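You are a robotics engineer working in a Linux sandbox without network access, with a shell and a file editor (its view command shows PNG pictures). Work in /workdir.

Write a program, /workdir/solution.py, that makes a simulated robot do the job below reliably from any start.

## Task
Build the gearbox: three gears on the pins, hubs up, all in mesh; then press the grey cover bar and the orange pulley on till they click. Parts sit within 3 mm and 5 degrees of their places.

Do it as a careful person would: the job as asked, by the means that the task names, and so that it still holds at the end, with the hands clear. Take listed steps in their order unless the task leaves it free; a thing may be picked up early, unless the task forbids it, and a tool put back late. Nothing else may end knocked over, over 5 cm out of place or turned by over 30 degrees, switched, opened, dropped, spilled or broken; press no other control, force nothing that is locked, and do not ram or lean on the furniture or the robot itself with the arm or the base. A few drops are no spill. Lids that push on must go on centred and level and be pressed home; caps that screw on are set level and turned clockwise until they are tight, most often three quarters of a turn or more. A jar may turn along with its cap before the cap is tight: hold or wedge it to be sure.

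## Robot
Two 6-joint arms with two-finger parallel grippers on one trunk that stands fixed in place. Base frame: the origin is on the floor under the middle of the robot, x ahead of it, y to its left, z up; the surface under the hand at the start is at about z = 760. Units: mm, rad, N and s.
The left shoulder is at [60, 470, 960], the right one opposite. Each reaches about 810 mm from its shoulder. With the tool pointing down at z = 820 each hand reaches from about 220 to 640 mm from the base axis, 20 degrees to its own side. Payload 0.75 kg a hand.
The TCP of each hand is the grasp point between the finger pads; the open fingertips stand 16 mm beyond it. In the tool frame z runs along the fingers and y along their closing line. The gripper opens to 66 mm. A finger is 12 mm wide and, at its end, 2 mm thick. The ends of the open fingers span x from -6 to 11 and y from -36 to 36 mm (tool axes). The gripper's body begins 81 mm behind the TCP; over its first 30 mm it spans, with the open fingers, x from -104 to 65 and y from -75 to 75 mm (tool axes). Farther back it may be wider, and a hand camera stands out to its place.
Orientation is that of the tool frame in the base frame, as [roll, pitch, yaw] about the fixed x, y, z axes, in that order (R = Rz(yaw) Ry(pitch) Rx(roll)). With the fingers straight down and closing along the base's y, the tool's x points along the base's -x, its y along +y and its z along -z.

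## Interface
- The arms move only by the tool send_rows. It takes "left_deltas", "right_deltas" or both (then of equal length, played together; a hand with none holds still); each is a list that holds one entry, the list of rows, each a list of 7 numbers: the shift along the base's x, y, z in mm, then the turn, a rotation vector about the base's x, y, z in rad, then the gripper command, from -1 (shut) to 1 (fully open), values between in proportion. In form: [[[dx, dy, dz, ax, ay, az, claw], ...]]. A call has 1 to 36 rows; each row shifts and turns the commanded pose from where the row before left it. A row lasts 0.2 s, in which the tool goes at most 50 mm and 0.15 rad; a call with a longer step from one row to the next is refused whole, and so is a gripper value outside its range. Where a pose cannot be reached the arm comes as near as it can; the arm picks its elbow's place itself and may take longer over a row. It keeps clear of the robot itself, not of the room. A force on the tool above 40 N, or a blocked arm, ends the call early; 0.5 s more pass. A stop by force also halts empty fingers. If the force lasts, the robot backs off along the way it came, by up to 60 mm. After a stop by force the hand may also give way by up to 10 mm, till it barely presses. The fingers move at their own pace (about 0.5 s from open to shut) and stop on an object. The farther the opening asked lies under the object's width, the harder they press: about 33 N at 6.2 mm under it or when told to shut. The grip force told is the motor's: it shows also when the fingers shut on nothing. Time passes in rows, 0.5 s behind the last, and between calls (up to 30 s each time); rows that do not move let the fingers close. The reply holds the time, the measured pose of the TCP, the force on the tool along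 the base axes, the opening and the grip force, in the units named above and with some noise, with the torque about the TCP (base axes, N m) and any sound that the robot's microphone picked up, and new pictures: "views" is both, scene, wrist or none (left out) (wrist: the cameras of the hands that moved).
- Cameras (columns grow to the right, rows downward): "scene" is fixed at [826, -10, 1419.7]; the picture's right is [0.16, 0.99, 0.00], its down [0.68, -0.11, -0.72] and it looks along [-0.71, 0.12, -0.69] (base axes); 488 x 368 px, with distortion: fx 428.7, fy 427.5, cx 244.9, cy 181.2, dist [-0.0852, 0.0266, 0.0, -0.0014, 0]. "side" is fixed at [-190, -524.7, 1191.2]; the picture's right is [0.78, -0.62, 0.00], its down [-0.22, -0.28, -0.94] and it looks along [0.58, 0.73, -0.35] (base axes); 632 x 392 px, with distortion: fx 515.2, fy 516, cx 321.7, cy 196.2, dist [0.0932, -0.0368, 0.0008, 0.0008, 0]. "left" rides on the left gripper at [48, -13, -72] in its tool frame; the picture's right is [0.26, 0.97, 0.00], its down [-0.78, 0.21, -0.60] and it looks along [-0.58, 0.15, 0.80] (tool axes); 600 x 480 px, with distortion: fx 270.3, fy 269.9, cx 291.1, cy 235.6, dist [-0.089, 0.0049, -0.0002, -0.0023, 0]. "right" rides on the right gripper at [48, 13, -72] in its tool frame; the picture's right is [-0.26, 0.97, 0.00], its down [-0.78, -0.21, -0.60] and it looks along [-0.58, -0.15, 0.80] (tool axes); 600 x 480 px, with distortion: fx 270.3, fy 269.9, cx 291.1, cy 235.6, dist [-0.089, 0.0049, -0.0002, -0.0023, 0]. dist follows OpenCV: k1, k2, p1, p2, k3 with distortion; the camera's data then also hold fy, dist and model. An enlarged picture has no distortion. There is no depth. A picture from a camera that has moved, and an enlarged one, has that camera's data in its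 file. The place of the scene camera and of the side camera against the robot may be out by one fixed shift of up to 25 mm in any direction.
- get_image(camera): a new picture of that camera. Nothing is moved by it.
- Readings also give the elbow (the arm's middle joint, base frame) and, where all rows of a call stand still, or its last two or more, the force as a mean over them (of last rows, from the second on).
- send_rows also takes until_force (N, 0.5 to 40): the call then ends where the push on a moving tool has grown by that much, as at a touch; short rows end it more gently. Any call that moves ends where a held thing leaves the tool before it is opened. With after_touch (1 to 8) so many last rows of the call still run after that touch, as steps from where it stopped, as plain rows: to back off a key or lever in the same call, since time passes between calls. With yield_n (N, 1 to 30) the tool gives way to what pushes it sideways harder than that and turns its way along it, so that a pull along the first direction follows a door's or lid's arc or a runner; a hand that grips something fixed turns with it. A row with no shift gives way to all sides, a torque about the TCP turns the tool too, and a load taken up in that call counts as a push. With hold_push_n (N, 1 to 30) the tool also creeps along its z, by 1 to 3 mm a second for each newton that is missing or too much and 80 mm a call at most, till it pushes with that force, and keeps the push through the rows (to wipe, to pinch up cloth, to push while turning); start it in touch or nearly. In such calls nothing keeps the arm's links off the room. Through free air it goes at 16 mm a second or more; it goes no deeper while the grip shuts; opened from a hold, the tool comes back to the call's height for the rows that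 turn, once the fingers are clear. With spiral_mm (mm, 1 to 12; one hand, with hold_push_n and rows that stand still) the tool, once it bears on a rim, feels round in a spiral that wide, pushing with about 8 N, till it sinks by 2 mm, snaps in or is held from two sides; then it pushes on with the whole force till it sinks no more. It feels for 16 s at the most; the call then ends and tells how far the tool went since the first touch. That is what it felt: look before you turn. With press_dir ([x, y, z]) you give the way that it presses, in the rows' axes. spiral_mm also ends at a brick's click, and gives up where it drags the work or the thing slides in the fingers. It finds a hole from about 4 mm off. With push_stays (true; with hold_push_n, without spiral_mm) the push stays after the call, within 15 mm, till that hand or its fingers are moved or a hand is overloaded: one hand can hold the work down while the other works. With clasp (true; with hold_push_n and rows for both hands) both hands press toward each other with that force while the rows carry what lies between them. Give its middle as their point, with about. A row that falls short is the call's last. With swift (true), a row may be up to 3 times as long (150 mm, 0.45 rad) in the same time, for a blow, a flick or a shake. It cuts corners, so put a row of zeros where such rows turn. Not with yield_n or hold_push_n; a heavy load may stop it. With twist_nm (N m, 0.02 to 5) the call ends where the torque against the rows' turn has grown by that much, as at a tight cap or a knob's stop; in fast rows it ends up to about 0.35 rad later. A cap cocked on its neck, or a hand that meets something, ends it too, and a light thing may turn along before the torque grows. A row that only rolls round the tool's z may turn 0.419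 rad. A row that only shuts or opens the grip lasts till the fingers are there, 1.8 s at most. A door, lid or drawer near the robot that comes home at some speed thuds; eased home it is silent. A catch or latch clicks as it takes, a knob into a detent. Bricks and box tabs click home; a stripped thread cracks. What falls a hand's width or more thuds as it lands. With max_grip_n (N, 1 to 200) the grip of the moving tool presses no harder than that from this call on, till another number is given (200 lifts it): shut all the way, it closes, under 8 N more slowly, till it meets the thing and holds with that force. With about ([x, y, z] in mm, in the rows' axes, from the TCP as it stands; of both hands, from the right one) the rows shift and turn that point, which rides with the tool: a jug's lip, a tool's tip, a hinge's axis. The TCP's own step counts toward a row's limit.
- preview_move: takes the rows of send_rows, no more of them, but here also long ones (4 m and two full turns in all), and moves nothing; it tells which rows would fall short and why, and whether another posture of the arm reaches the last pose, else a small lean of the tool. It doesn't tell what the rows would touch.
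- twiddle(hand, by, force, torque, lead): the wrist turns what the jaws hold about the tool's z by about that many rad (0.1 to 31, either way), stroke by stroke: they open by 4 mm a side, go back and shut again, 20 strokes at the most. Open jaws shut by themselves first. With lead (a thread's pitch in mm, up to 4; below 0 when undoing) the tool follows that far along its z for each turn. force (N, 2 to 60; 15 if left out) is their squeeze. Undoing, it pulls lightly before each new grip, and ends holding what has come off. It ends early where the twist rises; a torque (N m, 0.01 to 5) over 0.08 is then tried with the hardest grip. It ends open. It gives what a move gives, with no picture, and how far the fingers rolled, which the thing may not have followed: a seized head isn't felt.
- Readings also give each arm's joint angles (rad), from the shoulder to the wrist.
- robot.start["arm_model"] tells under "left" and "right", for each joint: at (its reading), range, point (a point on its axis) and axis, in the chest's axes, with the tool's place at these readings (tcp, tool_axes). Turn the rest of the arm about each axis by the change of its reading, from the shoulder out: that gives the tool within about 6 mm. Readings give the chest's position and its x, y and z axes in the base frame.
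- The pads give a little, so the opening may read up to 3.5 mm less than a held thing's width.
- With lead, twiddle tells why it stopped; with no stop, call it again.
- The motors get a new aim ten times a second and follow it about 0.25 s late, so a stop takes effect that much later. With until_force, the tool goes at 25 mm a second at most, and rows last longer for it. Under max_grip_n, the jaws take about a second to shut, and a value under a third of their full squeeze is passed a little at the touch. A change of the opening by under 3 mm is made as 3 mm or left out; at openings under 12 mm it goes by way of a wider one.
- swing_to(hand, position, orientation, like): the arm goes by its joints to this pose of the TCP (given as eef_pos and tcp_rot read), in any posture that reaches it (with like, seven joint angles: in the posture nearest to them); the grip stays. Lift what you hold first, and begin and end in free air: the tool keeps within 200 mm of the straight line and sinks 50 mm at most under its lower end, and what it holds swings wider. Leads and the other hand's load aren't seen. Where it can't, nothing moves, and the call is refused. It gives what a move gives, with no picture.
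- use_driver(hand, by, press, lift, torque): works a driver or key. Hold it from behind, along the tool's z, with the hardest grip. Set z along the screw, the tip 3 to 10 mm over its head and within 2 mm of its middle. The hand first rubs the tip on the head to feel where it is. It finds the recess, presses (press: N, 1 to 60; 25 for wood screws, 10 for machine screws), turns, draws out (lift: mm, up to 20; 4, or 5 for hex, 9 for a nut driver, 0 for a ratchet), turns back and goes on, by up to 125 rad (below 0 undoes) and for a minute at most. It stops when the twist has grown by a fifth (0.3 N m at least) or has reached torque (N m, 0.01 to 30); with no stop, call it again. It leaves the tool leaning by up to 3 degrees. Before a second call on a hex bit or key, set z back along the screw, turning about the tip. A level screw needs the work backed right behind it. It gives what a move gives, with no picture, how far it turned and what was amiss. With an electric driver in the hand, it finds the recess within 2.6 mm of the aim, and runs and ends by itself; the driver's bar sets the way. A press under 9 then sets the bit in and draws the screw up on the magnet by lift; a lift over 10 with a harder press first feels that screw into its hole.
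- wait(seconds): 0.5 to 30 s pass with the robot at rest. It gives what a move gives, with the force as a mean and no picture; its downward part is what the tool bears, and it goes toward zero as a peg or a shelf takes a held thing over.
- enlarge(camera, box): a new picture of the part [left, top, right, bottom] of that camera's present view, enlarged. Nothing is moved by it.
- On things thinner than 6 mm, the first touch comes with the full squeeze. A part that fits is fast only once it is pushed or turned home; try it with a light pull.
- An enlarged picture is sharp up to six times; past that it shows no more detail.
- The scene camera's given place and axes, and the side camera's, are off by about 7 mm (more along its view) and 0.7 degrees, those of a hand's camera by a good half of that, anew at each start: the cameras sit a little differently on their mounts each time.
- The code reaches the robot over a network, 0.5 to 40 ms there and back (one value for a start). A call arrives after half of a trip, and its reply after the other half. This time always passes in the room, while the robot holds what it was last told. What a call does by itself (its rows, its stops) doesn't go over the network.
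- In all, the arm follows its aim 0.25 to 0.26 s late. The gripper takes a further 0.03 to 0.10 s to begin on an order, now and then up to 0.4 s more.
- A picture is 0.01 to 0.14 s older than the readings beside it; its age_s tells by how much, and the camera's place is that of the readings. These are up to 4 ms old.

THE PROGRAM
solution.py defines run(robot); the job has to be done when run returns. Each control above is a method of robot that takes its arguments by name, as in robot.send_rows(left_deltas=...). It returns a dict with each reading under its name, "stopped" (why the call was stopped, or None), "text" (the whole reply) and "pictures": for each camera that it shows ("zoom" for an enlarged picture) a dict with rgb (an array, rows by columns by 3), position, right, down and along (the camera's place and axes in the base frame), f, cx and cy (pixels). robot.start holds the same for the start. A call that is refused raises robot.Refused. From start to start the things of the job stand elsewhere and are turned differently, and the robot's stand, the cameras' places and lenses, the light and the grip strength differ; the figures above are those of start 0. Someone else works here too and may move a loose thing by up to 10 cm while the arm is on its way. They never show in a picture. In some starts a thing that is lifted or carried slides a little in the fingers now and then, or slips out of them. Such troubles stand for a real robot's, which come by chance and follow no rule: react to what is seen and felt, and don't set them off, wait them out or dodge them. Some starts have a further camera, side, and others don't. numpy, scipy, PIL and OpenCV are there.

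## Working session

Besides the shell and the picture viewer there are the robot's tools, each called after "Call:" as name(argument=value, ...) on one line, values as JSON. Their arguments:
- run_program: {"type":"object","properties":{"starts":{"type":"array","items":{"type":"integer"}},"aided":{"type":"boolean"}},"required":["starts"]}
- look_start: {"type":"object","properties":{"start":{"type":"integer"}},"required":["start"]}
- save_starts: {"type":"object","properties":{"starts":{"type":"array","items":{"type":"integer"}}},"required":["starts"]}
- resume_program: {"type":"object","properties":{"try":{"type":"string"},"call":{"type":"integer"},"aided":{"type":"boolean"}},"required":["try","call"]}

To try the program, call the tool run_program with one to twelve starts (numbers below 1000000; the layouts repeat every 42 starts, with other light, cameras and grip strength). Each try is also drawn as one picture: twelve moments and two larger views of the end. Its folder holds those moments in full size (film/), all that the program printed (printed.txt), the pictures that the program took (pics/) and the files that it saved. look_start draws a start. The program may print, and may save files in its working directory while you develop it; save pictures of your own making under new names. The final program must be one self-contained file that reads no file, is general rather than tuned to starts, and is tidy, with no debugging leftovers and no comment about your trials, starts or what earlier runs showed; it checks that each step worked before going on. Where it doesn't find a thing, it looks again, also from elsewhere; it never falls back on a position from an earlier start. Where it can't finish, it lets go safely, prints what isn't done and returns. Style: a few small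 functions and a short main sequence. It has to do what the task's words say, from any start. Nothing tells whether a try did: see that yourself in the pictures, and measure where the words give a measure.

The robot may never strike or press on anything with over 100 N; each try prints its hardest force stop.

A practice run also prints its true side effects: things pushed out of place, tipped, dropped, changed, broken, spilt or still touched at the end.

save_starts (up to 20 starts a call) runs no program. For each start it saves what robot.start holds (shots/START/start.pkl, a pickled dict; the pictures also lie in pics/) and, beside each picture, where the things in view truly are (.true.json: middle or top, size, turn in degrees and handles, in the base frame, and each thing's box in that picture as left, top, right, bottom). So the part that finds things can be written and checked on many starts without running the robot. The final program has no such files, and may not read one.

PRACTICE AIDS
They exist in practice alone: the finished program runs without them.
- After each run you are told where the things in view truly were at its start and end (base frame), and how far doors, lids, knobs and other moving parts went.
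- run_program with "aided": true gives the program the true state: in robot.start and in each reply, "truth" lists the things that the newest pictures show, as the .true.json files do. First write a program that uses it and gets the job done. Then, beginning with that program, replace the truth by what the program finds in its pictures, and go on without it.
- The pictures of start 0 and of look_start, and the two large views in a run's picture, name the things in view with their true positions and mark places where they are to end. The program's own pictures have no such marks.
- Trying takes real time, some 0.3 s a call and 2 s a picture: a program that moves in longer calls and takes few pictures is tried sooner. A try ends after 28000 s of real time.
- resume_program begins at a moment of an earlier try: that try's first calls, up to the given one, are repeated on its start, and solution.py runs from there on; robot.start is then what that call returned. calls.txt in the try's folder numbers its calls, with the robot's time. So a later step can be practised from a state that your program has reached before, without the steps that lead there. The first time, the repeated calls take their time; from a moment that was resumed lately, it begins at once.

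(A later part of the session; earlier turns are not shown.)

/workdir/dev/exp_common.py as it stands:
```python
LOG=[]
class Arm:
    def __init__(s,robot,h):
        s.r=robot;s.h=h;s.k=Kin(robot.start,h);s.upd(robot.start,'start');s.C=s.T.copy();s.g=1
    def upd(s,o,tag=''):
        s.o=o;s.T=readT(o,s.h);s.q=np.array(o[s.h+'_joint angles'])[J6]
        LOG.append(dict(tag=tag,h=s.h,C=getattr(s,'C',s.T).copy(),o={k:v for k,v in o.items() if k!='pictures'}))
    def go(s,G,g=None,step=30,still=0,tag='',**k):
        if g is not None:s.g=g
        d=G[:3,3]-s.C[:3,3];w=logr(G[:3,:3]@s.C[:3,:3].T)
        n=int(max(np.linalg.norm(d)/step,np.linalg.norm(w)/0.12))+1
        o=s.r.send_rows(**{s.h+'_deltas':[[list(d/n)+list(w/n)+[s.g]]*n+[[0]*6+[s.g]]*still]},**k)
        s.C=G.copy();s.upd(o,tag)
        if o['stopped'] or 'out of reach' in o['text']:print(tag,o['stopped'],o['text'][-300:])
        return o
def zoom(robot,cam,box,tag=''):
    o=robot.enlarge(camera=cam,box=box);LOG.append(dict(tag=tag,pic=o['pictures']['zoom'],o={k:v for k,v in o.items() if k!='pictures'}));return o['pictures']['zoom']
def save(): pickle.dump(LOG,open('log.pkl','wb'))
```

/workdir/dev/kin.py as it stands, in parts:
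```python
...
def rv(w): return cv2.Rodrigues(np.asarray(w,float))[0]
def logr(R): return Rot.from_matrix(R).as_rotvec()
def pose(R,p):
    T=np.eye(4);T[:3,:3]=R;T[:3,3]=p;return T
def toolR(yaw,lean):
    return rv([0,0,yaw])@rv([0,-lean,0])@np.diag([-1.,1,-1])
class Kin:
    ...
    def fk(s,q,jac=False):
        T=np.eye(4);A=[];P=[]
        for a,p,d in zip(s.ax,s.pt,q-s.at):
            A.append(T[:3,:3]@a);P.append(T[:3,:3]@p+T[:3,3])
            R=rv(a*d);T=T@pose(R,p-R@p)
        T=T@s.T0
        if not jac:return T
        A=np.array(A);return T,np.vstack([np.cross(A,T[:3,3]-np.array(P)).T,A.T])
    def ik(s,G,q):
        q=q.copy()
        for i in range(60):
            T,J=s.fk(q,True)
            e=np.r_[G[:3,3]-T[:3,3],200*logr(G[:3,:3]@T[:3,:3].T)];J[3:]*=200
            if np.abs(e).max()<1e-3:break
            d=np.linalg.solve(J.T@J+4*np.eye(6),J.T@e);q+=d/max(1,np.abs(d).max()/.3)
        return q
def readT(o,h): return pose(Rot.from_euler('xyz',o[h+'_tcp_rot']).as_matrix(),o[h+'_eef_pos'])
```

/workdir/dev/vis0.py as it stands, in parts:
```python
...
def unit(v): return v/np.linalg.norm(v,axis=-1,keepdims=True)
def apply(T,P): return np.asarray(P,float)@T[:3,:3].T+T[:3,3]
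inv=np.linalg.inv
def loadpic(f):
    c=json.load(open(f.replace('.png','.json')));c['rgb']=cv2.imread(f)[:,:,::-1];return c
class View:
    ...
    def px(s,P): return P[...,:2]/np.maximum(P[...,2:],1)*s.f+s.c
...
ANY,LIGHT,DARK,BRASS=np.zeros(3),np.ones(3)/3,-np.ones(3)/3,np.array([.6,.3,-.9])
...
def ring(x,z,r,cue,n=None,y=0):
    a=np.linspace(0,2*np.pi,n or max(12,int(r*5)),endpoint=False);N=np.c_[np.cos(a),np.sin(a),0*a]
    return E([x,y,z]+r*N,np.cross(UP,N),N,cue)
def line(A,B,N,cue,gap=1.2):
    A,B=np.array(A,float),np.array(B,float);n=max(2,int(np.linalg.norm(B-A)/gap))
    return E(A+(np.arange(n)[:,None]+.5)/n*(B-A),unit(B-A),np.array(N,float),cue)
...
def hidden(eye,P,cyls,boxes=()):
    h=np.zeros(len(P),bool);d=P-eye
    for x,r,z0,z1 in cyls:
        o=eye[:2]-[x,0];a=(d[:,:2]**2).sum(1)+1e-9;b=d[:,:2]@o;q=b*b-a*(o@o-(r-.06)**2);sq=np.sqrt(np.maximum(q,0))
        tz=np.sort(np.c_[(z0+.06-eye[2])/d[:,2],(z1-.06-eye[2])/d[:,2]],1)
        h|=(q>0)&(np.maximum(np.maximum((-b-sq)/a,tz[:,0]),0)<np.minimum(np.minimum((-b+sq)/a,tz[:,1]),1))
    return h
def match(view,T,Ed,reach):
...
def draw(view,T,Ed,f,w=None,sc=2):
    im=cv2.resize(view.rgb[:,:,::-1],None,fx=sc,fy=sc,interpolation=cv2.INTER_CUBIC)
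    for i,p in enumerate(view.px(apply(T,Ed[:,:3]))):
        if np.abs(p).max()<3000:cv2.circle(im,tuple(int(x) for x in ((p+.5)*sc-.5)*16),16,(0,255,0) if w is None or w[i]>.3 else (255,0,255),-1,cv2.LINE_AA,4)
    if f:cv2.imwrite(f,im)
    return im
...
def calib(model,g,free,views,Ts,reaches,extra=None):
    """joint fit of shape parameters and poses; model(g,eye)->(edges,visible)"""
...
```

View /workdir/v/a.png

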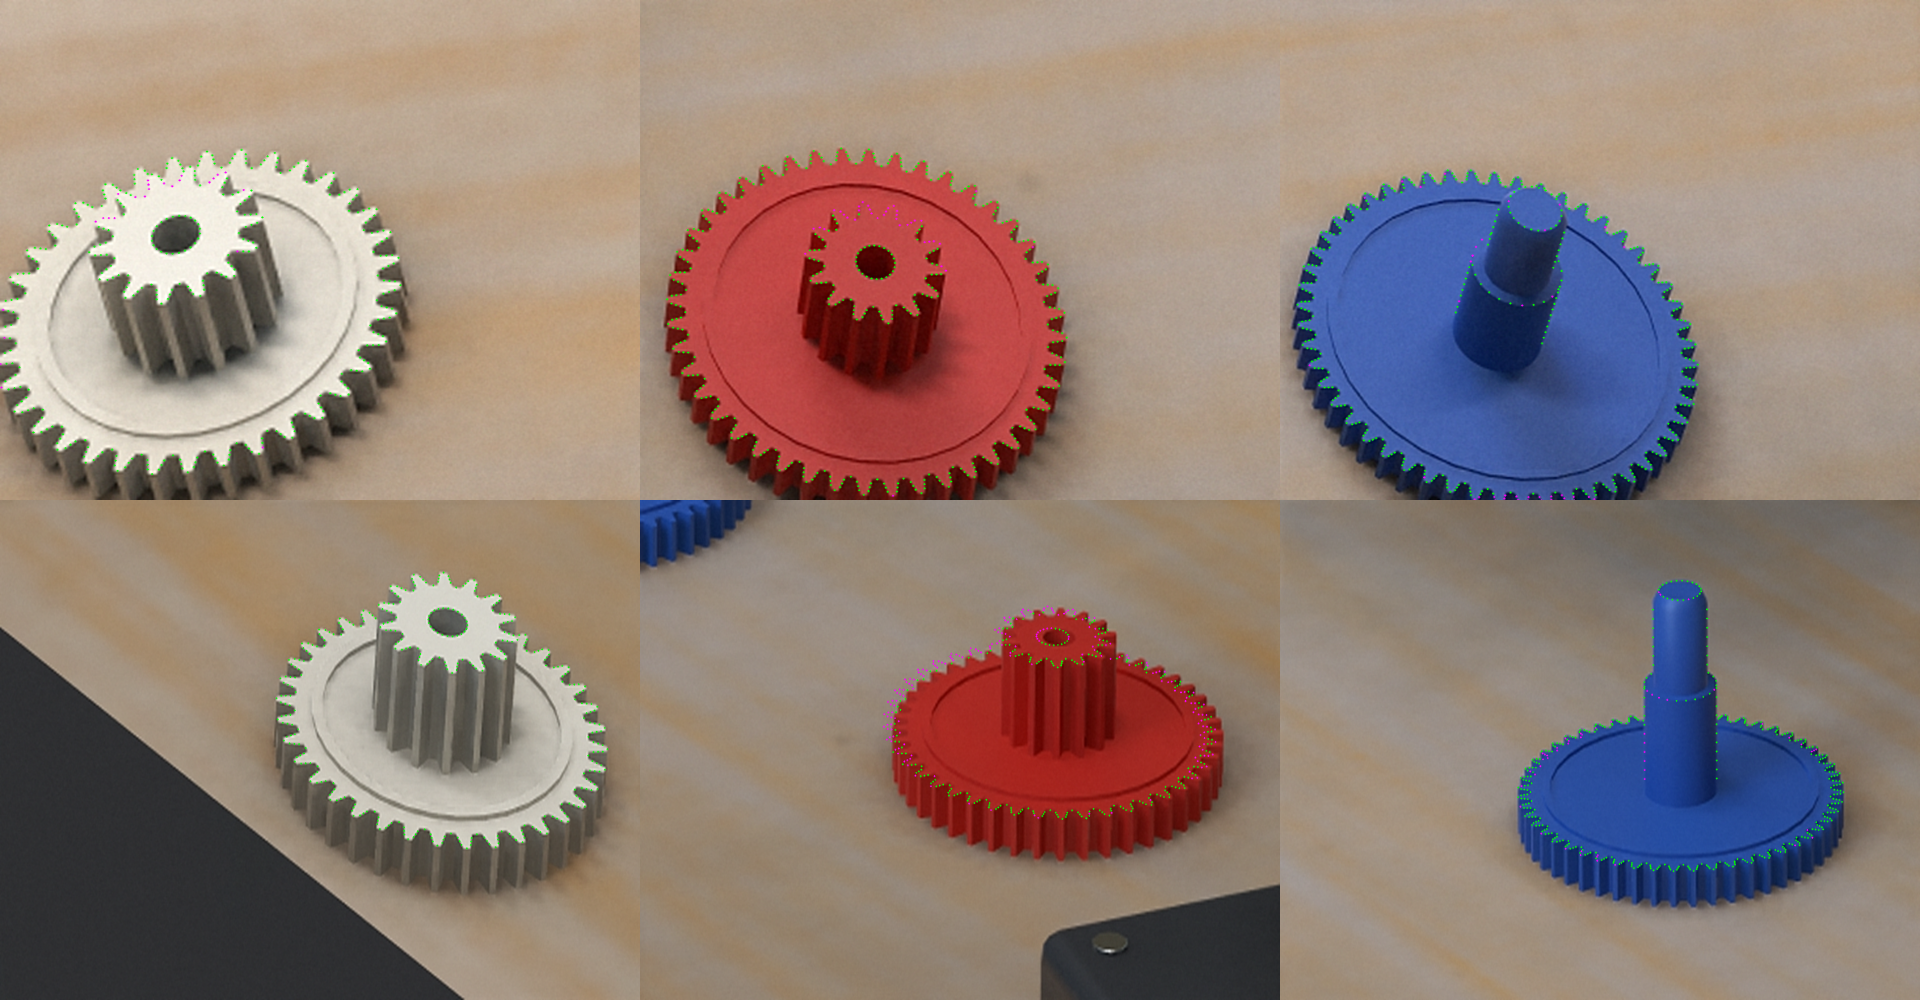

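View /workdir/v/b.png

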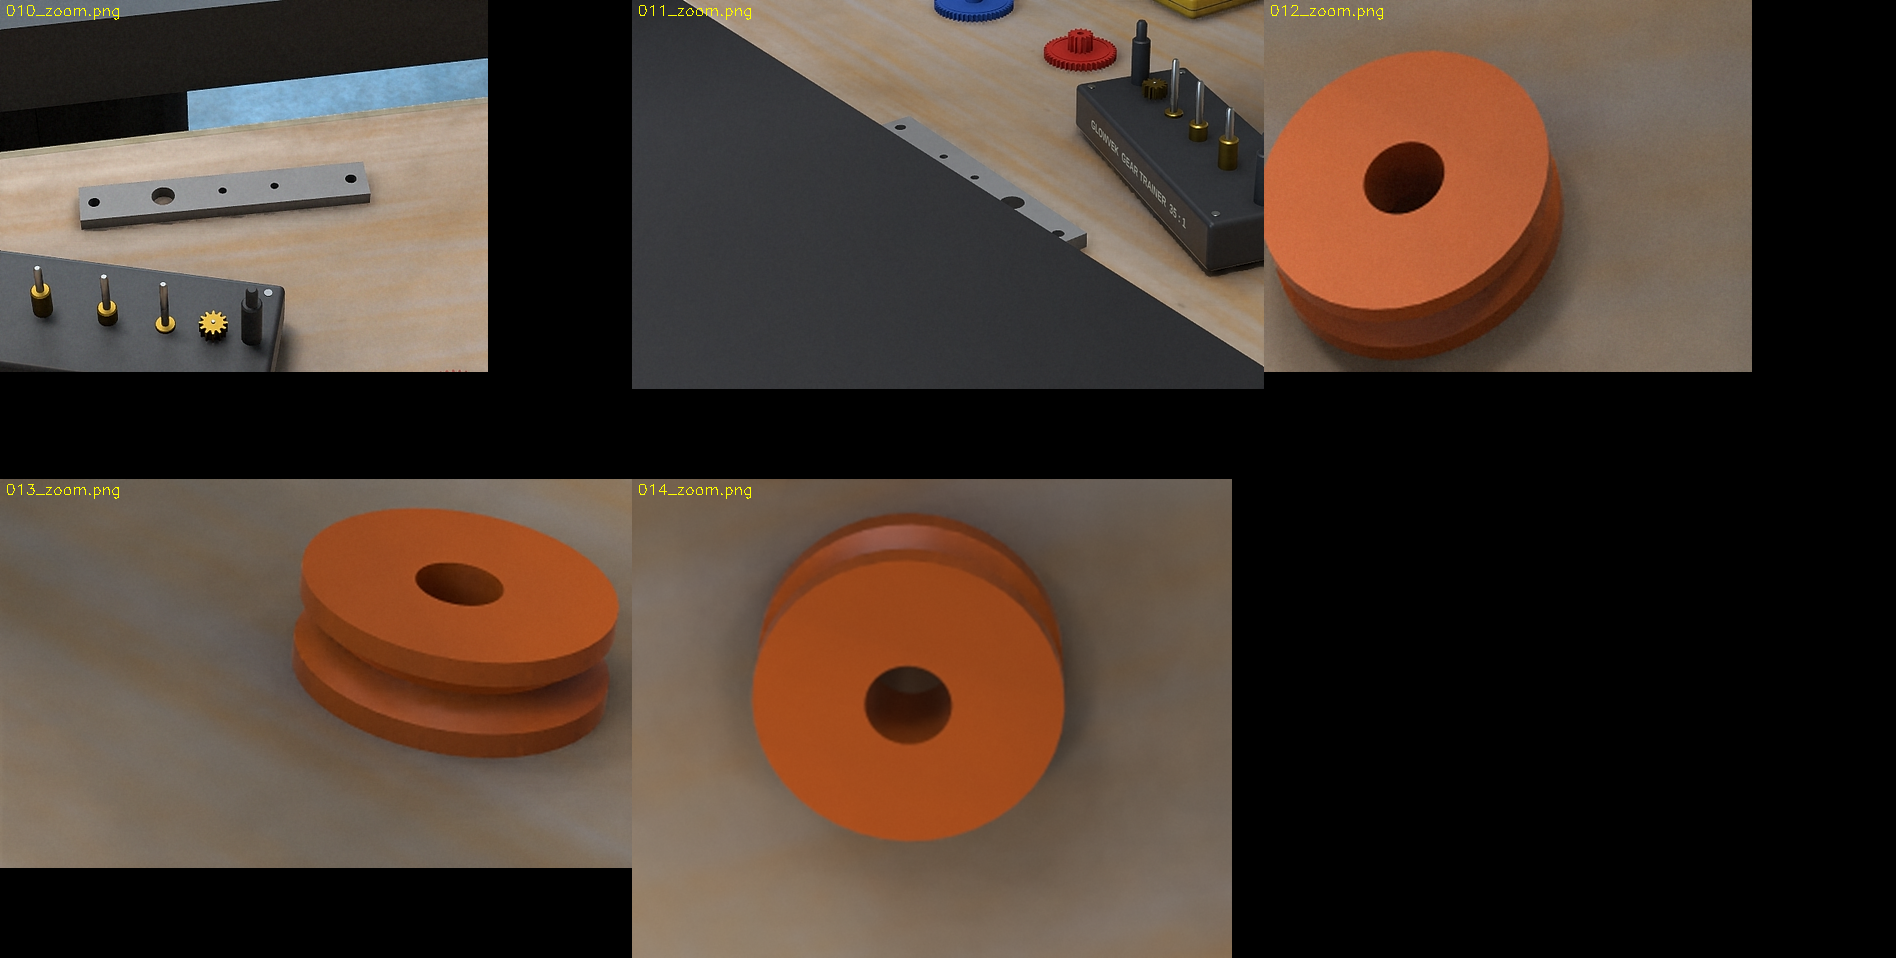

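```bash
cd /workdir; cat > dev/cal_rest.py <<'E'
import sys;sys.path.insert(0,'dev')
from vis0 import *
import pickle
R4='runs/004_start0/pics/%s_zoom.png';R5='runs/005_start0/pics/%s_zoom.png'
def onplane(v,uv,z):
    d=v.T[:3,:3]@np.r_[(np.array(uv)-v.c)/v.f,1];return v.T[:3,3]+d*(z-v.T[2,3])/d[2]
def pul(g,eye,g0=None):
    G=type('G',(),g);Ed=np.vstack([ring(0,12,17,ANY),ring(0,12,G.rb,ANY,24),ring(0,0,17,ANY)]);ok=~hidden(eye,Ed[:,:3],[(0,17,0,12)]);return Ed,ok
V=[];Ts=[]
for f,uv,dz in[(R4%'012',(140,177),-11.8),(R4%'013',(459,105),-3.3),(R4%'014',(276,226),-4)]:
    v=View(loadpic(f));V.append(v);Ts.append(inv(v.T)@pose(np.eye(3),onplane(v,uv,772+dz)-[0,0,12]))
g,Ts,M=calib(pul,dict(rb=4.7),['rb'],V,Ts,[(1,1),(.6,1),(.3,1)]);print(g)
def bar(g,eye,g0=None):
    G=type('G',(),g);L=[ring(x,8,r,DARK,24) for x,r in[(G.xa,G.ra),(G.x1,G.r1),(G.x2,G.r1),(G.x3,G.r3),(G.xb,G.ra)]]
    for s in(1,-1):L+=[line([-80,s*G.w,8],[80,s*G.w,8],[0,s,0],ANY,2),line([s*80,-12,8],[s*80,12,8],[s,0,0],ANY,2)]
    Ed=np.vstack(L);return Ed,np.ones(len(Ed),bool)
V=[];Ts=[]
for f,a,b,d,dz in[(R4%'010',(350,179),(94,202),143,-11.8),(R5%'033',(351,81),(149,232),100,-4)]:
    v=View(loadpic(f))
    for it in range(5):
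        A,B=onplane(v,a,768+dz),onplane(v,b,768+dz);dz+=(v.T[2,3]-768-dz)*(1-d/np.linalg.norm(B-A))
    u=unit(B-A);V.append(v);Ts.append(inv(v.T)@pose(rv([0,0,np.arctan2(u[1],u[0])]),B-71.5*u-[0,0,8]))
g=dict(xa=-71.5,x1=-28.5,x2=.5,x3=33.5,xb=71.5,ra=3.25,r1=2.3,r3=6.6,w=12)
g,Ts,M=calib(bar,g,list(g),V,Ts,[(2,0),(1.5,0),(1,1),(.6,1),(.3,1)]);print({k:round(float(v),2) for k,v in g.items()})
# fingers: triangulate by hand-picked corners
L=pickle.load(open('runs/006_start0/log.pkl','rb'))
pts={'left':[(0,(75,231),(74,294),(505,335),(478,385)),(2,(227,267),(215,327),(376,304),(356,357))],'right':[(0,(83,319),(109,367),(486,216),(489,277)),(2,(205,288),(225,340),(345,252),(357,311))]}
for h in pts:
    P=[(L[i-2],e) for i,e in enumerate(L) if e['tag']=='fingerz '+h]
    for k,*c in pts[h]:
        r,e=P[k];v=View(e['pic']);Tt=readT(r['o'],h);C=inv(Tt)@v.T;w=r['o'][h+'_width'];print(h,w,C[:3,3].round(1),C[:3,:3].T.round(4).tolist())
        d=[C[:3,:3]@np.r_[(np.array(x)-v.c)/v.f,1] for x in c]
        for i in(0,1):
            A=np.c_[-d[i],d[i+2]];s=np.linalg.lstsq(A,[0,w,0],rcond=None)[0];print('   ',(C[:3,3]+s[0]*d[i]).round(1),(C[:3,3]+s[1]*d[i+2]).round(1))
E
python3 dev/cal_rest.py
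```

```text
median res 0.01
{'rb': np.float64(4.741543711798848)}
median res 0.019
{'xa': -70.95, 'x1': -27.98, 'x2': 1.01, 'x3': 33.98, 'xb': 72.0, 'ra': 3.03, 'r1': 2.16, 'r3': 6.39, 'w': 11.99}
left 65.9 [ 48.2 -13.5 -72. ] [[0.2575, 0.9663, 0.0011], [-0.7751, 0.2072, -0.5969], [-0.577, 0.1528, 0.8023]]
    [ 11.9 -36.6   8.4] [12.2 29.3  8.5]
    [  1.9 -36.5   8.5] [ 2.2 29.4  8.7]
left 23.0 [ 48.2 -13.3 -71.9] [[0.2572, 0.9664, -0.0003], [-0.7749, 0.2061, -0.5975], [-0.5773, 0.1539, 0.8019]]
    [ 12.  -14.8   8.7] [12.   8.2  8.7]
    [  1.9 -14.7   8.6] [2.2 8.3 8.7]
right 65.9 [ 47.5  13.  -73.1] [[-0.255, 0.9669, 0.0007], [-0.7766, -0.2043, -0.5959], [-0.5761, -0.1525, 0.803]]
    [ 12.2 -33.7  13.3] [12.5 32.2 13.5]
    [  2.3 -33.8  13.6] [ 2.4 32.1 13.7]
right 23.0 [ 47.7  12.9 -73.4] [[-0.2558, 0.9667, 0.0009], [-0.7758, -0.2048, -0.5968], [-0.5767, -0.1534, 0.8024]]
    [ 12.3 -12.4  13.2] [12.4 10.6 13.3]
    [  2.1 -12.6  13.9] [ 1.8 10.4 13.7]
```

```bash
cd /workdir; cat > dev/cal_fing.py <<'E'
import sys;sys.path.insert(0,'dev')
from vis0 import *
import pickle
L=pickle.load(open('runs/006_start0/log.pkl','rb'))
V=[];Ts=[];W=[]
for h,o in(('left',[7,-3.5,8.6]),('right',[7.2,-.8,13.4])):
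    P=[(L[i-2],e) for i,e in enumerate(L) if e['tag']=='fingerz '+h]
    for r,e in P[:4]:
        v=View(e['pic']);V.append(v);Ts.append(inv(v.T)@readT(r['o'],h)@pose(np.eye(3),o));W.append(r['o'][h+'_width'])
def model(g,eye,w):
    G=type('G',(),g);L=[];ok=[]
    for s in(1,-1):
        y=s*(w/2+G.dw);see=s*(eye[1]-y)<0
        t=25
        far=line([-G.a,y,0],[-G.a-G.fa*t,y,-t],[-.3,-s,0],DARK,1.55) if see else line([G.a,y,0],[G.a+G.na*t,y,-t],[0,-s,0],DARK,1.55)
        far=np.vstack([far,far])[:16] if len(far)<16 else far[:16]
        L+=[far,line([G.a,y+s*G.th,0],[G.a+G.no*t,y+s*(G.th+G.c*t),-t],[0,s,0],DARK,1.5)[:16]]
        e=line([-4.9,y,0],[4.9,y,0],[0,-s,0],DARK,1.2)
        if not see:e[:,9:]*=1e-4
        L.append(e)
    return np.vstack(L)
g=dict(a=5,fa=.15,na=.15,no=.15,c=.35,th=1.2,dw=0);free=list(g)
off=np.zeros((2,3))
for reach in(3,2,2,1,.6,.4,.3):
    M=[]
    for i,(v,T,w) in enumerate(zip(V,Ts,W)):
        T=T@pose(np.eye(3),off[i//4]);eye=inv(T)[:3,3];M.append((eye,)+match(v,T,model(g,eye,w),reach))
    def res(x):
        gg=dict(zip(free,x));r=[]
        for i,(v,T,w,(eye,uv,n,wt)) in enumerate(zip(V,Ts,W,M)):
            P=apply(T@pose(np.eye(3),x[len(free):].reshape(2,3)[i//4]),model(gg,eye,w)[:,:3]);r.append(((v.px(P)-uv)*n).sum(1)*wt*P[:,2]/v.f[0])
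        return np.concatenate(r+[.05*(x-x0),[x[6]*10]])
    x0=np.r_[list(g.values()),off.ravel()];s=least_squares(res,x0,loss='cauchy',f_scale=reach/4);g=dict(zip(free,s.x));off=s.x[len(free):].reshape(2,3)
print({k:round(float(v),3) for k,v in g.items()},off.round(2),np.median(np.abs(s.fun)))
ims=[]
for i in(0,2,4,7):
    T=Ts[i]@pose(np.eye(3),off[i//4]);ims.append(draw(V[i],T,model(g,M[i][0],W[i]),None,M[i][3],1))
cv2.imwrite('v/a.png',np.vstack([np.hstack(ims[:2]),np.hstack(ims[2:])]))
# all starts
R=[]
for s in range(40):
    st=pickle.load(open(f'shots/{s}/start.pkl','rb'));row=[]
    for h in('left','right'):
        v=View(st['pictures'][h]);T0=inv(v.T)@readT(st,h);w=st[h+'_width'];o=np.array([7,0,12.])
        for reach in(10,8,6,4,3,2,1,1):
            T=T0@pose(np.eye(3),o);Ed=model(g,inv(T)[:3,3],w);uv,n,wt=match(v,T,Ed,reach)
            def res(x):
                P=apply(T0@pose(np.eye(3),x),Ed[:,:3]);return ((v.px(P)-uv)*n).sum(1)*wt*P[:,2]/v.f[0]
            r=least_squares(res,o,loss='cauchy',f_scale=reach/4);o=r.x
        row+=list(o)+[((np.abs(r.fun)<.3)&(wt>.5)).mean()]
    R.append(row)
R=np.array(R);np.set_printoptions(suppress=True,precision=1);print(R[:14]);
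for c in(0,4):
    k=R[:,c+3]>.6;print(k.sum(),R[k,c:c+3].mean(0),R[k,c:c+3].std(0),R[k,c:c+3].min(0),R[k,c:c+3].max(0))
E
python3 dev/cal_fing.py
```

```text
{'a': 5.066, 'fa': 0.079, 'na': -5.679, 'no': 0.209, 'c': 0.421, 'th': 1.473, 'dw': 0.091} [[-0.22  0.23  0.97]
 [-0.04 -0.07  0.51]] 0.039272279311894746
[[  7.6  -3.6   9.2   0.7   7.7  -0.6  14.1   0.8]
 [  8.9  -2.6  16.3   0.6  -0.5  -3.5  27.1   0.4]
 [ -2.   -1.   24.1   0.5  -1.2  -0.7  19.3   0.5]
 [  3.   -1.6  16.8   0.8   4.2   1.3  17.8   0.8]
 [  8.7  -0.1  15.9   0.8   5.9  -2.7  19.4   0.5]
 [ -2.1  -4.   18.8   0.8   5.    2.7  16.3   0.7]
 [  0.3   4.   23.4   0.8   3.8   3.6  14.4   0.5]
 [  0.3  -0.8  14.7   0.8   3.7   0.7  15.3   0.5]
 [  5.7   3.8  21.3   0.5  -0.4  -1.4  15.6   0.6]
 [ -0.2  -1.4  22.    0.7 -11.1   1.5  38.5   0.5]
 [ -0.7  -2.    8.3   0.7  -0.8   0.   14.    0.6]
 [  1.    0.3  22.3   0.7   4.5  -3.1  14.    0.6]
 [  3.9   3.8  12.8   0.5   4.3  -1.8  24.7   0.7]
 [  5.2  -2.8  18.5   0.6   0.3   3.   21.8   0.7]]
33 [ 3.2 -0.3 16.7] [3.5 2.2 5. ] [-3.1 -4.5  7.2] [10.6  5.7 24.5]
20 [ 4.3 -0.1 16.6] [3.7 2.8 4.7] [-0.8 -6.6  8. ] [12.4  3.  25.5]
```

View /workdir/v/a.png

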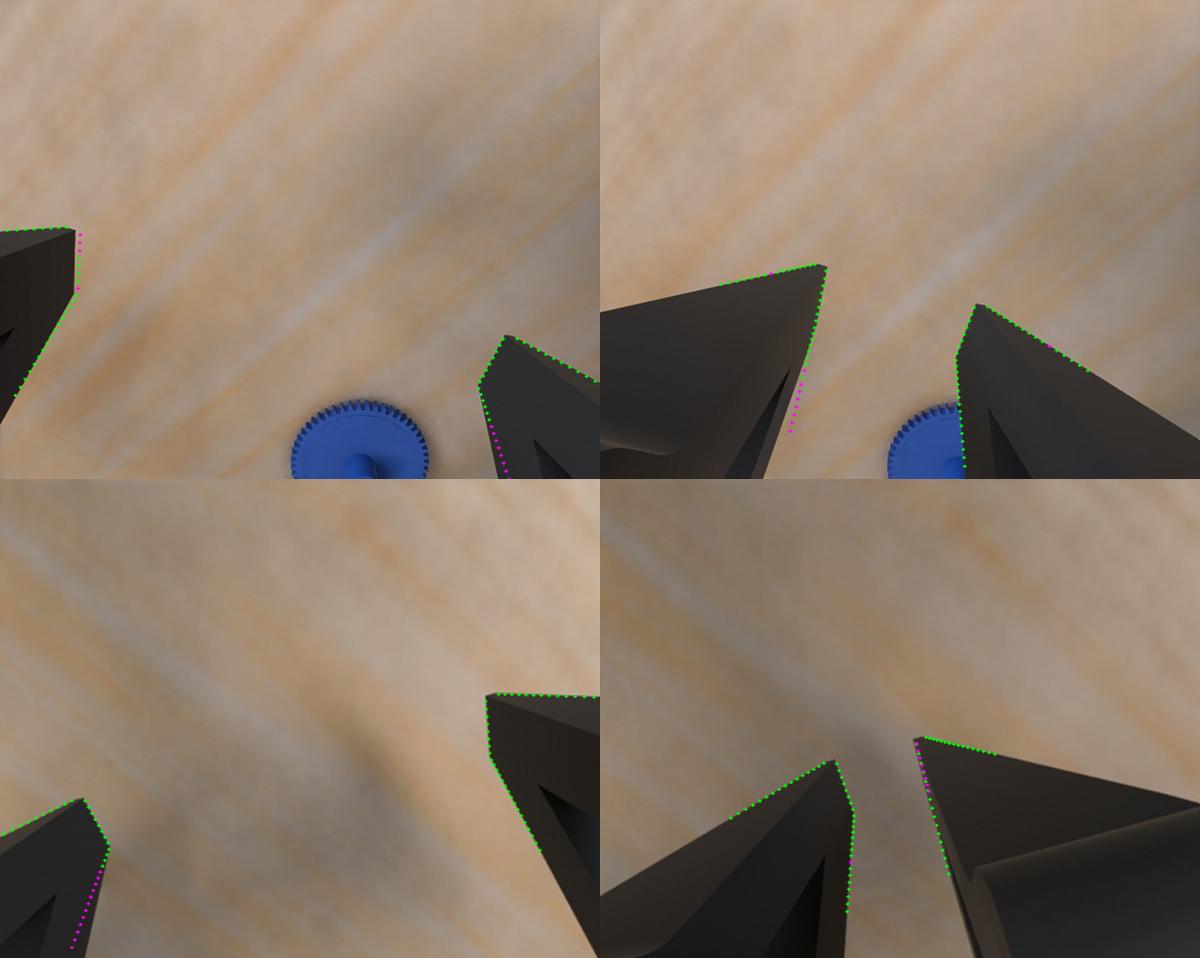

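```bash
cd /workdir; python3 - <<'E'
s=open('dev/cal_fing.py').read()
s=s.replace("far=line([-G.a,y,0],[-G.a-G.fa*t,y,-t],[-.3,-s,0],DARK,1.55) if see else line([G.a,y,0],[G.a+G.na*t,y,-t],[0,-s,0],DARK,1.55)","far=line([-G.a,y,0],[-G.a-G.fa*t,y+s*G.na*t,-t],[-.3,-s,0],DARK,1.55)\n        if not see or w<40 and abs(eye[1]-y)<6:far[:,9:]*=1e-4")
s=s.replace("fa=.15,na=.15","fa=.25,na=.04").replace("o=np.array([7,0,12.])","o=np.array([3,0,16.])")
open('dev/cal_fing.py','w').write(s)
E
python3 dev/cal_fing.py | (head -2; tail -2)
```

```text
{'a': 5.048, 'fa': 0.366, 'na': 0.106, 'no': 0.205, 'c': 0.429, 'th': 1.628, 'dw': 0.001} [[-0.05  0.26  0.54]
 [ 0.04 -0.06  0.29]] 0.028793609915305263
```

View /workdir/v/a.png

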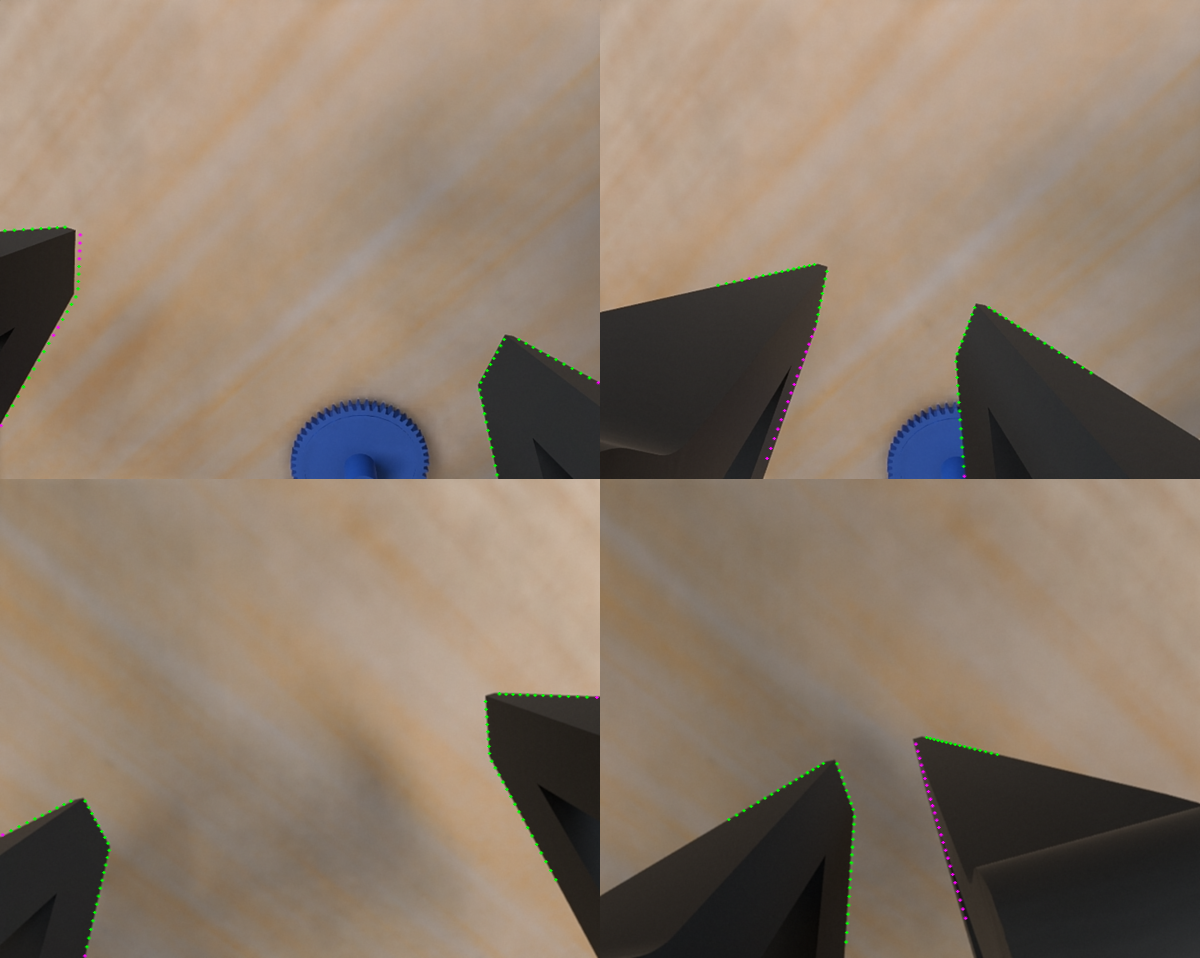

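```bash
cd /workdir; cat > dev/an3.py <<'E'
import sys;sys.path.insert(0,'dev')
from vis0 import *
import cal_base,pickle
np.set_printoptions(suppress=True,linewidth=200,precision=2)
g=dict(cal_base.g);g.update(L=83,W=35,fil=3,H=30,sx=75,sy=28,sz=30.45,sr=2.2,x1=-28,x2=1,x3=34,xp=-52,zt=63.2,rt=1.2,zp=38,c1=32.3,c2=39,c3=46,rc2=4.85,xA=-71,xB=72,rQ=2.95)
def fit(v,T,reaches):
    for reach in reaches:
        Ed,ok=cal_base.model(g,inv(T)[:3,3]);Ed=Ed[ok];uv,n,w=match(v,T,Ed,reach)
        m=np.c_[n,-(n*(uv-v.c)/v.f).sum(1)];m=unit(m)
        for i in range(4):
            P=apply(T,Ed[:,:3]);c=P.mean(0);r=(m*P).sum(1);ww=w/(1+(r/max(reach/4,.06))**2)
            J=np.c_[np.cross(P-c,m)/50,m];d=-np.linalg.solve(J.T@(J*ww[:,None])+.01*np.eye(6),J.T@(ww*r))
            R=rv(d[:3]/50);T=pose(R,c+d[3:]-R@c)@T
    return T,((np.abs(r)<.15)&(w>.5)).mean(),Ed,w
L=pickle.load(open('runs/006_start0/log.pkl','rb'));st=pickle.load(open('shots/0/start.pkl','rb'))
for h in('left','right'):print((inv(readT(st,h))@View(st['pictures'][h]).T)[:3,3])
W=pose(rv([0,0,np.radians(-105)]),[343,0,756]);W0=None
for i,e in enumerate(L):
    if 'pic' in e and e['tag'][:4] in('base','ramp'):
        v=View(e['pic']);T,q,Ed,w=fit(v,inv(v.T)@W,[8,6,4,3,2,1,.5,.3,.3] if W0 is None else [3,2,1,.5,.3,.3]);W=v.T@T
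        if W0 is None:W0=W;draw(v,T,Ed,'v/a.png',w)
        Tr=readT(L[i-1]['o'],'right')
        print(e['tag'],round(q,2),apply(W,[-28,0,63]),np.degrees(logr(W[:3,:3]@rv([0,0,np.radians(108)]))),(inv(Tr)@v.T)[:3,3])
E
python3 dev/an3.py
```

```text
[ 48.89 -13.4  -71.91]
[ 48.    13.43 -72.78]
base 0.37 [357.84  21.81 818.86] [-1.28  0.07  2.9 ] [ 47.62  12.9  -72.11]
rampz 0 0.33 [358.92  22.42 819.57] [-1.26  0.06  2.88] [ 47.3   12.82 -72.1 ]
rampz 0 0.33 [358.25  21.94 819.04] [-1.3  -0.03  2.88] [ 47.36  12.72 -72.34]
rampz 0 0.34 [357.39  21.35 818.99] [-1.26 -0.06  2.84] [ 47.49  12.98 -72.34]
rampz 0 0.37 [357.99  21.57 818.98] [-1.25 -0.04  2.92] [ 47.24  12.97 -72.24]
rampz 1 0.4 [357.98  22.09 819.45] [-1.28  0.09  2.86] [ 47.46  12.96 -72.49]
rampz 1 0.39 [357.92  22.24 819.35] [-1.26  0.16  2.9 ] [ 47.38  12.9  -72.39]
rampz 1 0.37 [357.82  21.77 819.17] [-1.29  0.03  2.89] [ 47.81  12.82 -72.47]
rampz 1 0.37 [358.23  21.75 818.97] [-1.28  0.    2.88] [ 47.67  12.57 -72.13]
rampz 2 0.37 [357.63  22.   819.33] [-1.25  0.14  2.89] [ 47.58  12.85 -72.62]
rampz 2 0.36 [358.07  21.57 819.08] [-1.32  0.02  2.85] [ 47.79  12.65 -72.22]
rampz 2 0.29 [358.47  21.72 818.64] [-1.23 -0.17  2.9 ] [ 47.61  12.78 -72.12]
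rampz 2 0.37 [358.04  21.67 818.85] [-1.35 -0.    2.86] [ 47.6   13.11 -72.11]
rampz 3 0.37 [358.25  22.63 819.43] [-1.1   0.11  2.98] [ 47.4   12.94 -72.41]
rampz 3 0.35 [358.24  22.1  818.97] [-1.26 -0.01  2.92] [ 47.4   12.7  -72.21]
rampz 3 0.35 [357.67  21.26 818.94] [-1.35  0.01  2.87] [ 47.33  12.92 -72.52]
rampz 3 0.36 [357.99  21.91 819.18] [-1.28  0.06  2.91] [ 47.32  12.8  -72.19]
rampz 4 0.38 [356.64  21.99 819.35] [-1.32  0.3   2.91] [ 47.77  13.   -72.38]
rampz 4 0.38 [358.25  21.95 819.  ] [-1.29  0.06  2.88] [ 47.41  12.7  -71.95]
rampz 4 0.29 [358.91  21.46 818.67] [-1.4  -0.16  2.8 ] [ 47.62  12.45 -72.37]
rampz 4 0.37 [358.18  21.85 818.99] [-1.29  0.02  2.87] [ 47.25  12.78 -72.35]
rampz 5 0.37 [357.85  22.01 819.1 ] [-1.31  0.03  2.87] [ 47.44  13.08 -72.25]
rampz 5 0.36 [357.84  21.92 819.14] [-1.3   0.04  2.9 ] [ 47.47  13.26 -72.34]
rampz 5 0.37 [358.2   21.76 819.09] [-1.22  0.05  2.92] [ 47.43  12.7  -72.39]
rampz 5 0.36 [358.02  21.96 819.15] [-1.26  0.07  2.9 ] [ 47.19  12.92 -72.18]
```

View /workdir/v/a.png

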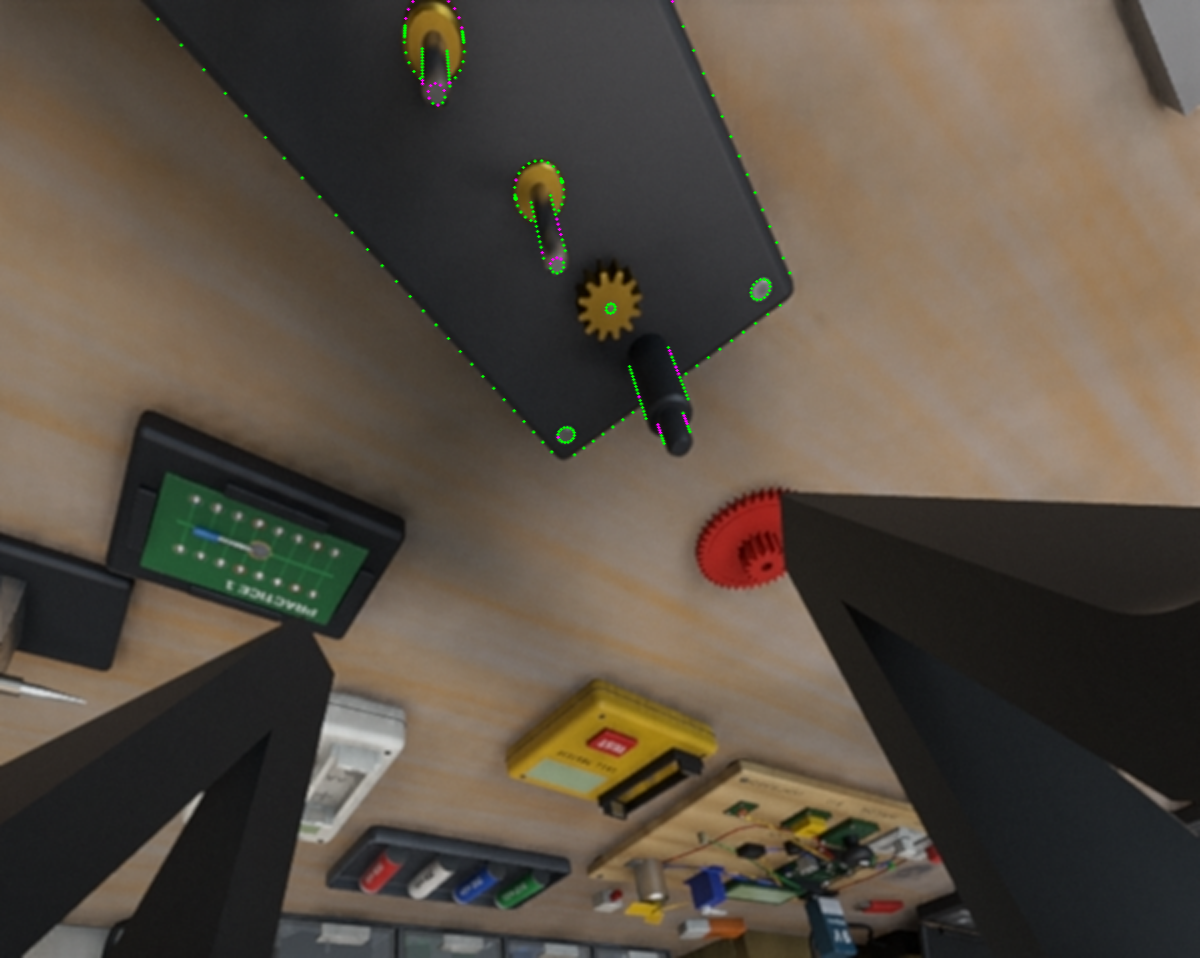

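```bash
cd /workdir; cat dev/kin.py dev/exp_common.py > solution.py; cat >> solution.py <<'E'
def run(robot):
    h='right';A=Arm(robot,h)
    P0=pose(toolR(0.8,0.3),[400,-60,900])
    A.go(P0,g=-1,tag='hold')
    for i in range(8):A.go(A.C,tag='hold')
    for i in range(4):A.upd(robot.wait(seconds=3),'hold')
    # tiny steps
    for ax in range(3):
        for sg,n in((1,12),(-1,12)):
            for i in range(n):
                G=A.C.copy();G[ax,3]+=sg*1.0;A.go(G,tag=f'tiny{ax}')
    # dither
    rng=np.random.default_rng(0);q0=A.k.ik(P0,A.q)
    for amp,n,hold in((1,12,1),(1.5,16,2),(2.5,30,1)):
      for t in range(5):
        A.go(A.k.fk(q0+rng.choice([-.04,.04],6)),tag='away')
        C=A.C;rows=[]
        for i in range(n+1):
            G=A.k.fk(q0+amp*np.array([.012,.025,.01,.012,.014,.02])*(1-i/n)*(-1)**i)
            rows+=[list(G[:3,3]-C[:3,3])+list(logr(G[:3,:3]@C[:3,:3].T))+[-1]]+[[0]*6+[-1]]*(hold-1);C=G
        try:o=robot.send_rows(right_deltas=[rows]);A.C=C;A.upd(o,f'dither{amp}')
        except Exception as e:print(e)
    # integral servo
    for t in range(5):
        tgt=P0.copy();tgt[:3,3]+=rng.normal(0,2,3)
        for i in range(10):
            G=A.C.copy();G[:3,3]+=.7*(tgt[:3,3]-A.T[:3,3]);G[:3,:3]=rv(.7*logr(tgt[:3,:3]@A.T[:3,:3].T))@G[:3,:3];A.go(G,tag='servo');LOG[-1]['tgt']=tgt
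    # press on the table
    for lean in(0,.4):
        A.go(pose(toolR(0.6,lean),[370,-210,830]));A.go(pose(toolR(0.6,lean),[370,-210,795]),step=10)
        for i in range(16):
            G=A.C.copy();G[2,3]-=4;o=A.go(G,still=3,tag=f'press{lean}')
            if o['stopped'] or o['right_contact_force'][2]>28:break
        A.go(pose(toolR(0.6,lean),[370,-210,830]))
    save()
E
```

```text
(no output)
```

Call:
run_program(starts=[0], aided=true)

```text
start 0: the program ran to its end; ended at 174 s after 189 calls; force stops 0; side effects: none; picture: runs/007_start0/film.png
truly, at the start (base frame, mm): gearbox base middle [349.0, 6.0, 794.0], turned -108.0 degrees; white gear middle [283.0, -140.0, 768.0], turned 37.0 degrees; red gear middle [411.0, 170.0, 768.0], turned 39.0 degrees; blue gear middle [408.0, 276.0, 776.0], turned 179.0 degrees; cover bar middle [255.0, 77.0, 764.0], turned -92.0 degrees; pulley middle [433.0, -122.0, 766.0], turned 89.0 degrees; green practice board middle [495.0, 15.0, 774.0], turned -90.0 degrees; steel board holder middle [495.0, 15.0, 767.0], turned -90.0 degrees; soldering iron middle [561.0, -105.0, 799.0], turned -90.0 degrees; soldering iron rest middle [560.0, -90.0, 783.0], turned -90.0 degrees; tester contact spring middle [521.0, 232.0, 785.0], slid to -0.0 (shut 0.0, open 2.0); first bay contact spring middle [576.0, 80.0, 791.0], slid to -0.0 (shut 0.0, open 2.0); test button middle [526.0, 188.0, 780.0], slid to -0.0 (shut 0.0, open 2.0); yellow battery tester middle [545.0, 205.0, 774.0], turned -94.0 degrees; white battery charger middle [620.0, 65.0, 777.0], turned -88.0 degrees; yellow bell button middle [552.0, 373.0, 779.0], slid to -0.0 (shut 0.0, open 2.0)
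truly, at the end (base frame, mm): gearbox base middle [349.0, 6.0, 794.0], turned -108.0 degrees; white gear middle [283.0, -140.0, 768.0], turned 37.0 degrees; red gear middle [411.0, 170.0, 768.0], turned 39.0 degrees; blue gear middle [408.0, 276.0, 776.0], turned 179.0 degrees; cover bar middle [255.0, 77.0, 764.0], turned -92.0 degrees; pulley middle [433.0, -122.0, 766.0], turned 89.0 degrees; soldering iron middle [561.0, -105.0, 799.0], turned -90.0 degrees; soldering iron rest middle [560.0, -90.0, 783.0], turned -90.0 degrees; green practice board middle [495.0, 15.0, 774.0], turned -90.0 degrees; steel board holder middle [495.0, 15.0, 767.0], turned -90.0 degrees; soldering iron lead middle [673.0, -234.0, 766.0]; kitchen scale middle [610.0, -420.0, 769.0], turned -90.0 degrees; tester contact spring middle [521.0, 232.0, 785.0], slid to -0.0 (shut 0.0, open 2.0); test button middle [526.0, 188.0, 780.0], slid to -0.0 (shut 0.0, open 2.0); first bay contact spring middle [576.0, 80.0, 791.0], slid to -0.0 (shut 0.0, open 2.0); yellow battery tester middle [545.0, 205.0, 774.0], turned -94.0 degrees
truly, parts that move: tester contact spring slides from 0 (shut) to 2 (open) mm: -0 at the start, -0 to -0 on the way, -0 at the end; first bay contact spring slides from 0 (shut) to 2 (open) mm: -0 at the start, -0 to -0 on the way, -0 at the end; test button slides from 0 (shut) to 2 (open) mm: -0 at the start, -0 to -0 on the way, -0 at the end; yellow bell button slides from 0 (shut) to 2 (open) mm: -0 at the start, -0 to -0 on the way, -0 at the end; spray head slides from 0 (shut) to 5 (open) mm: -0 at the start, -0 to -0 on the way, -0 at the end
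row 1 steps farther than a row can; nothing moved
row 1 steps farther than a row can; nothing moved
row 1 steps farther than a row can; nothing moved
row 1 steps farther than a row can; nothing moved
row 3 steps farther than a row can; nothing moved
row 3 steps farther than a row can; nothing moved
row 2 steps farther than a row can; nothing moved
row 2 steps farther than a row can; nothing moved
row 1 steps farther than a row can; nothing moved
row 1 steps farther than a row can; nothing moved
row 2 steps farther than a row can; nothing moved
```

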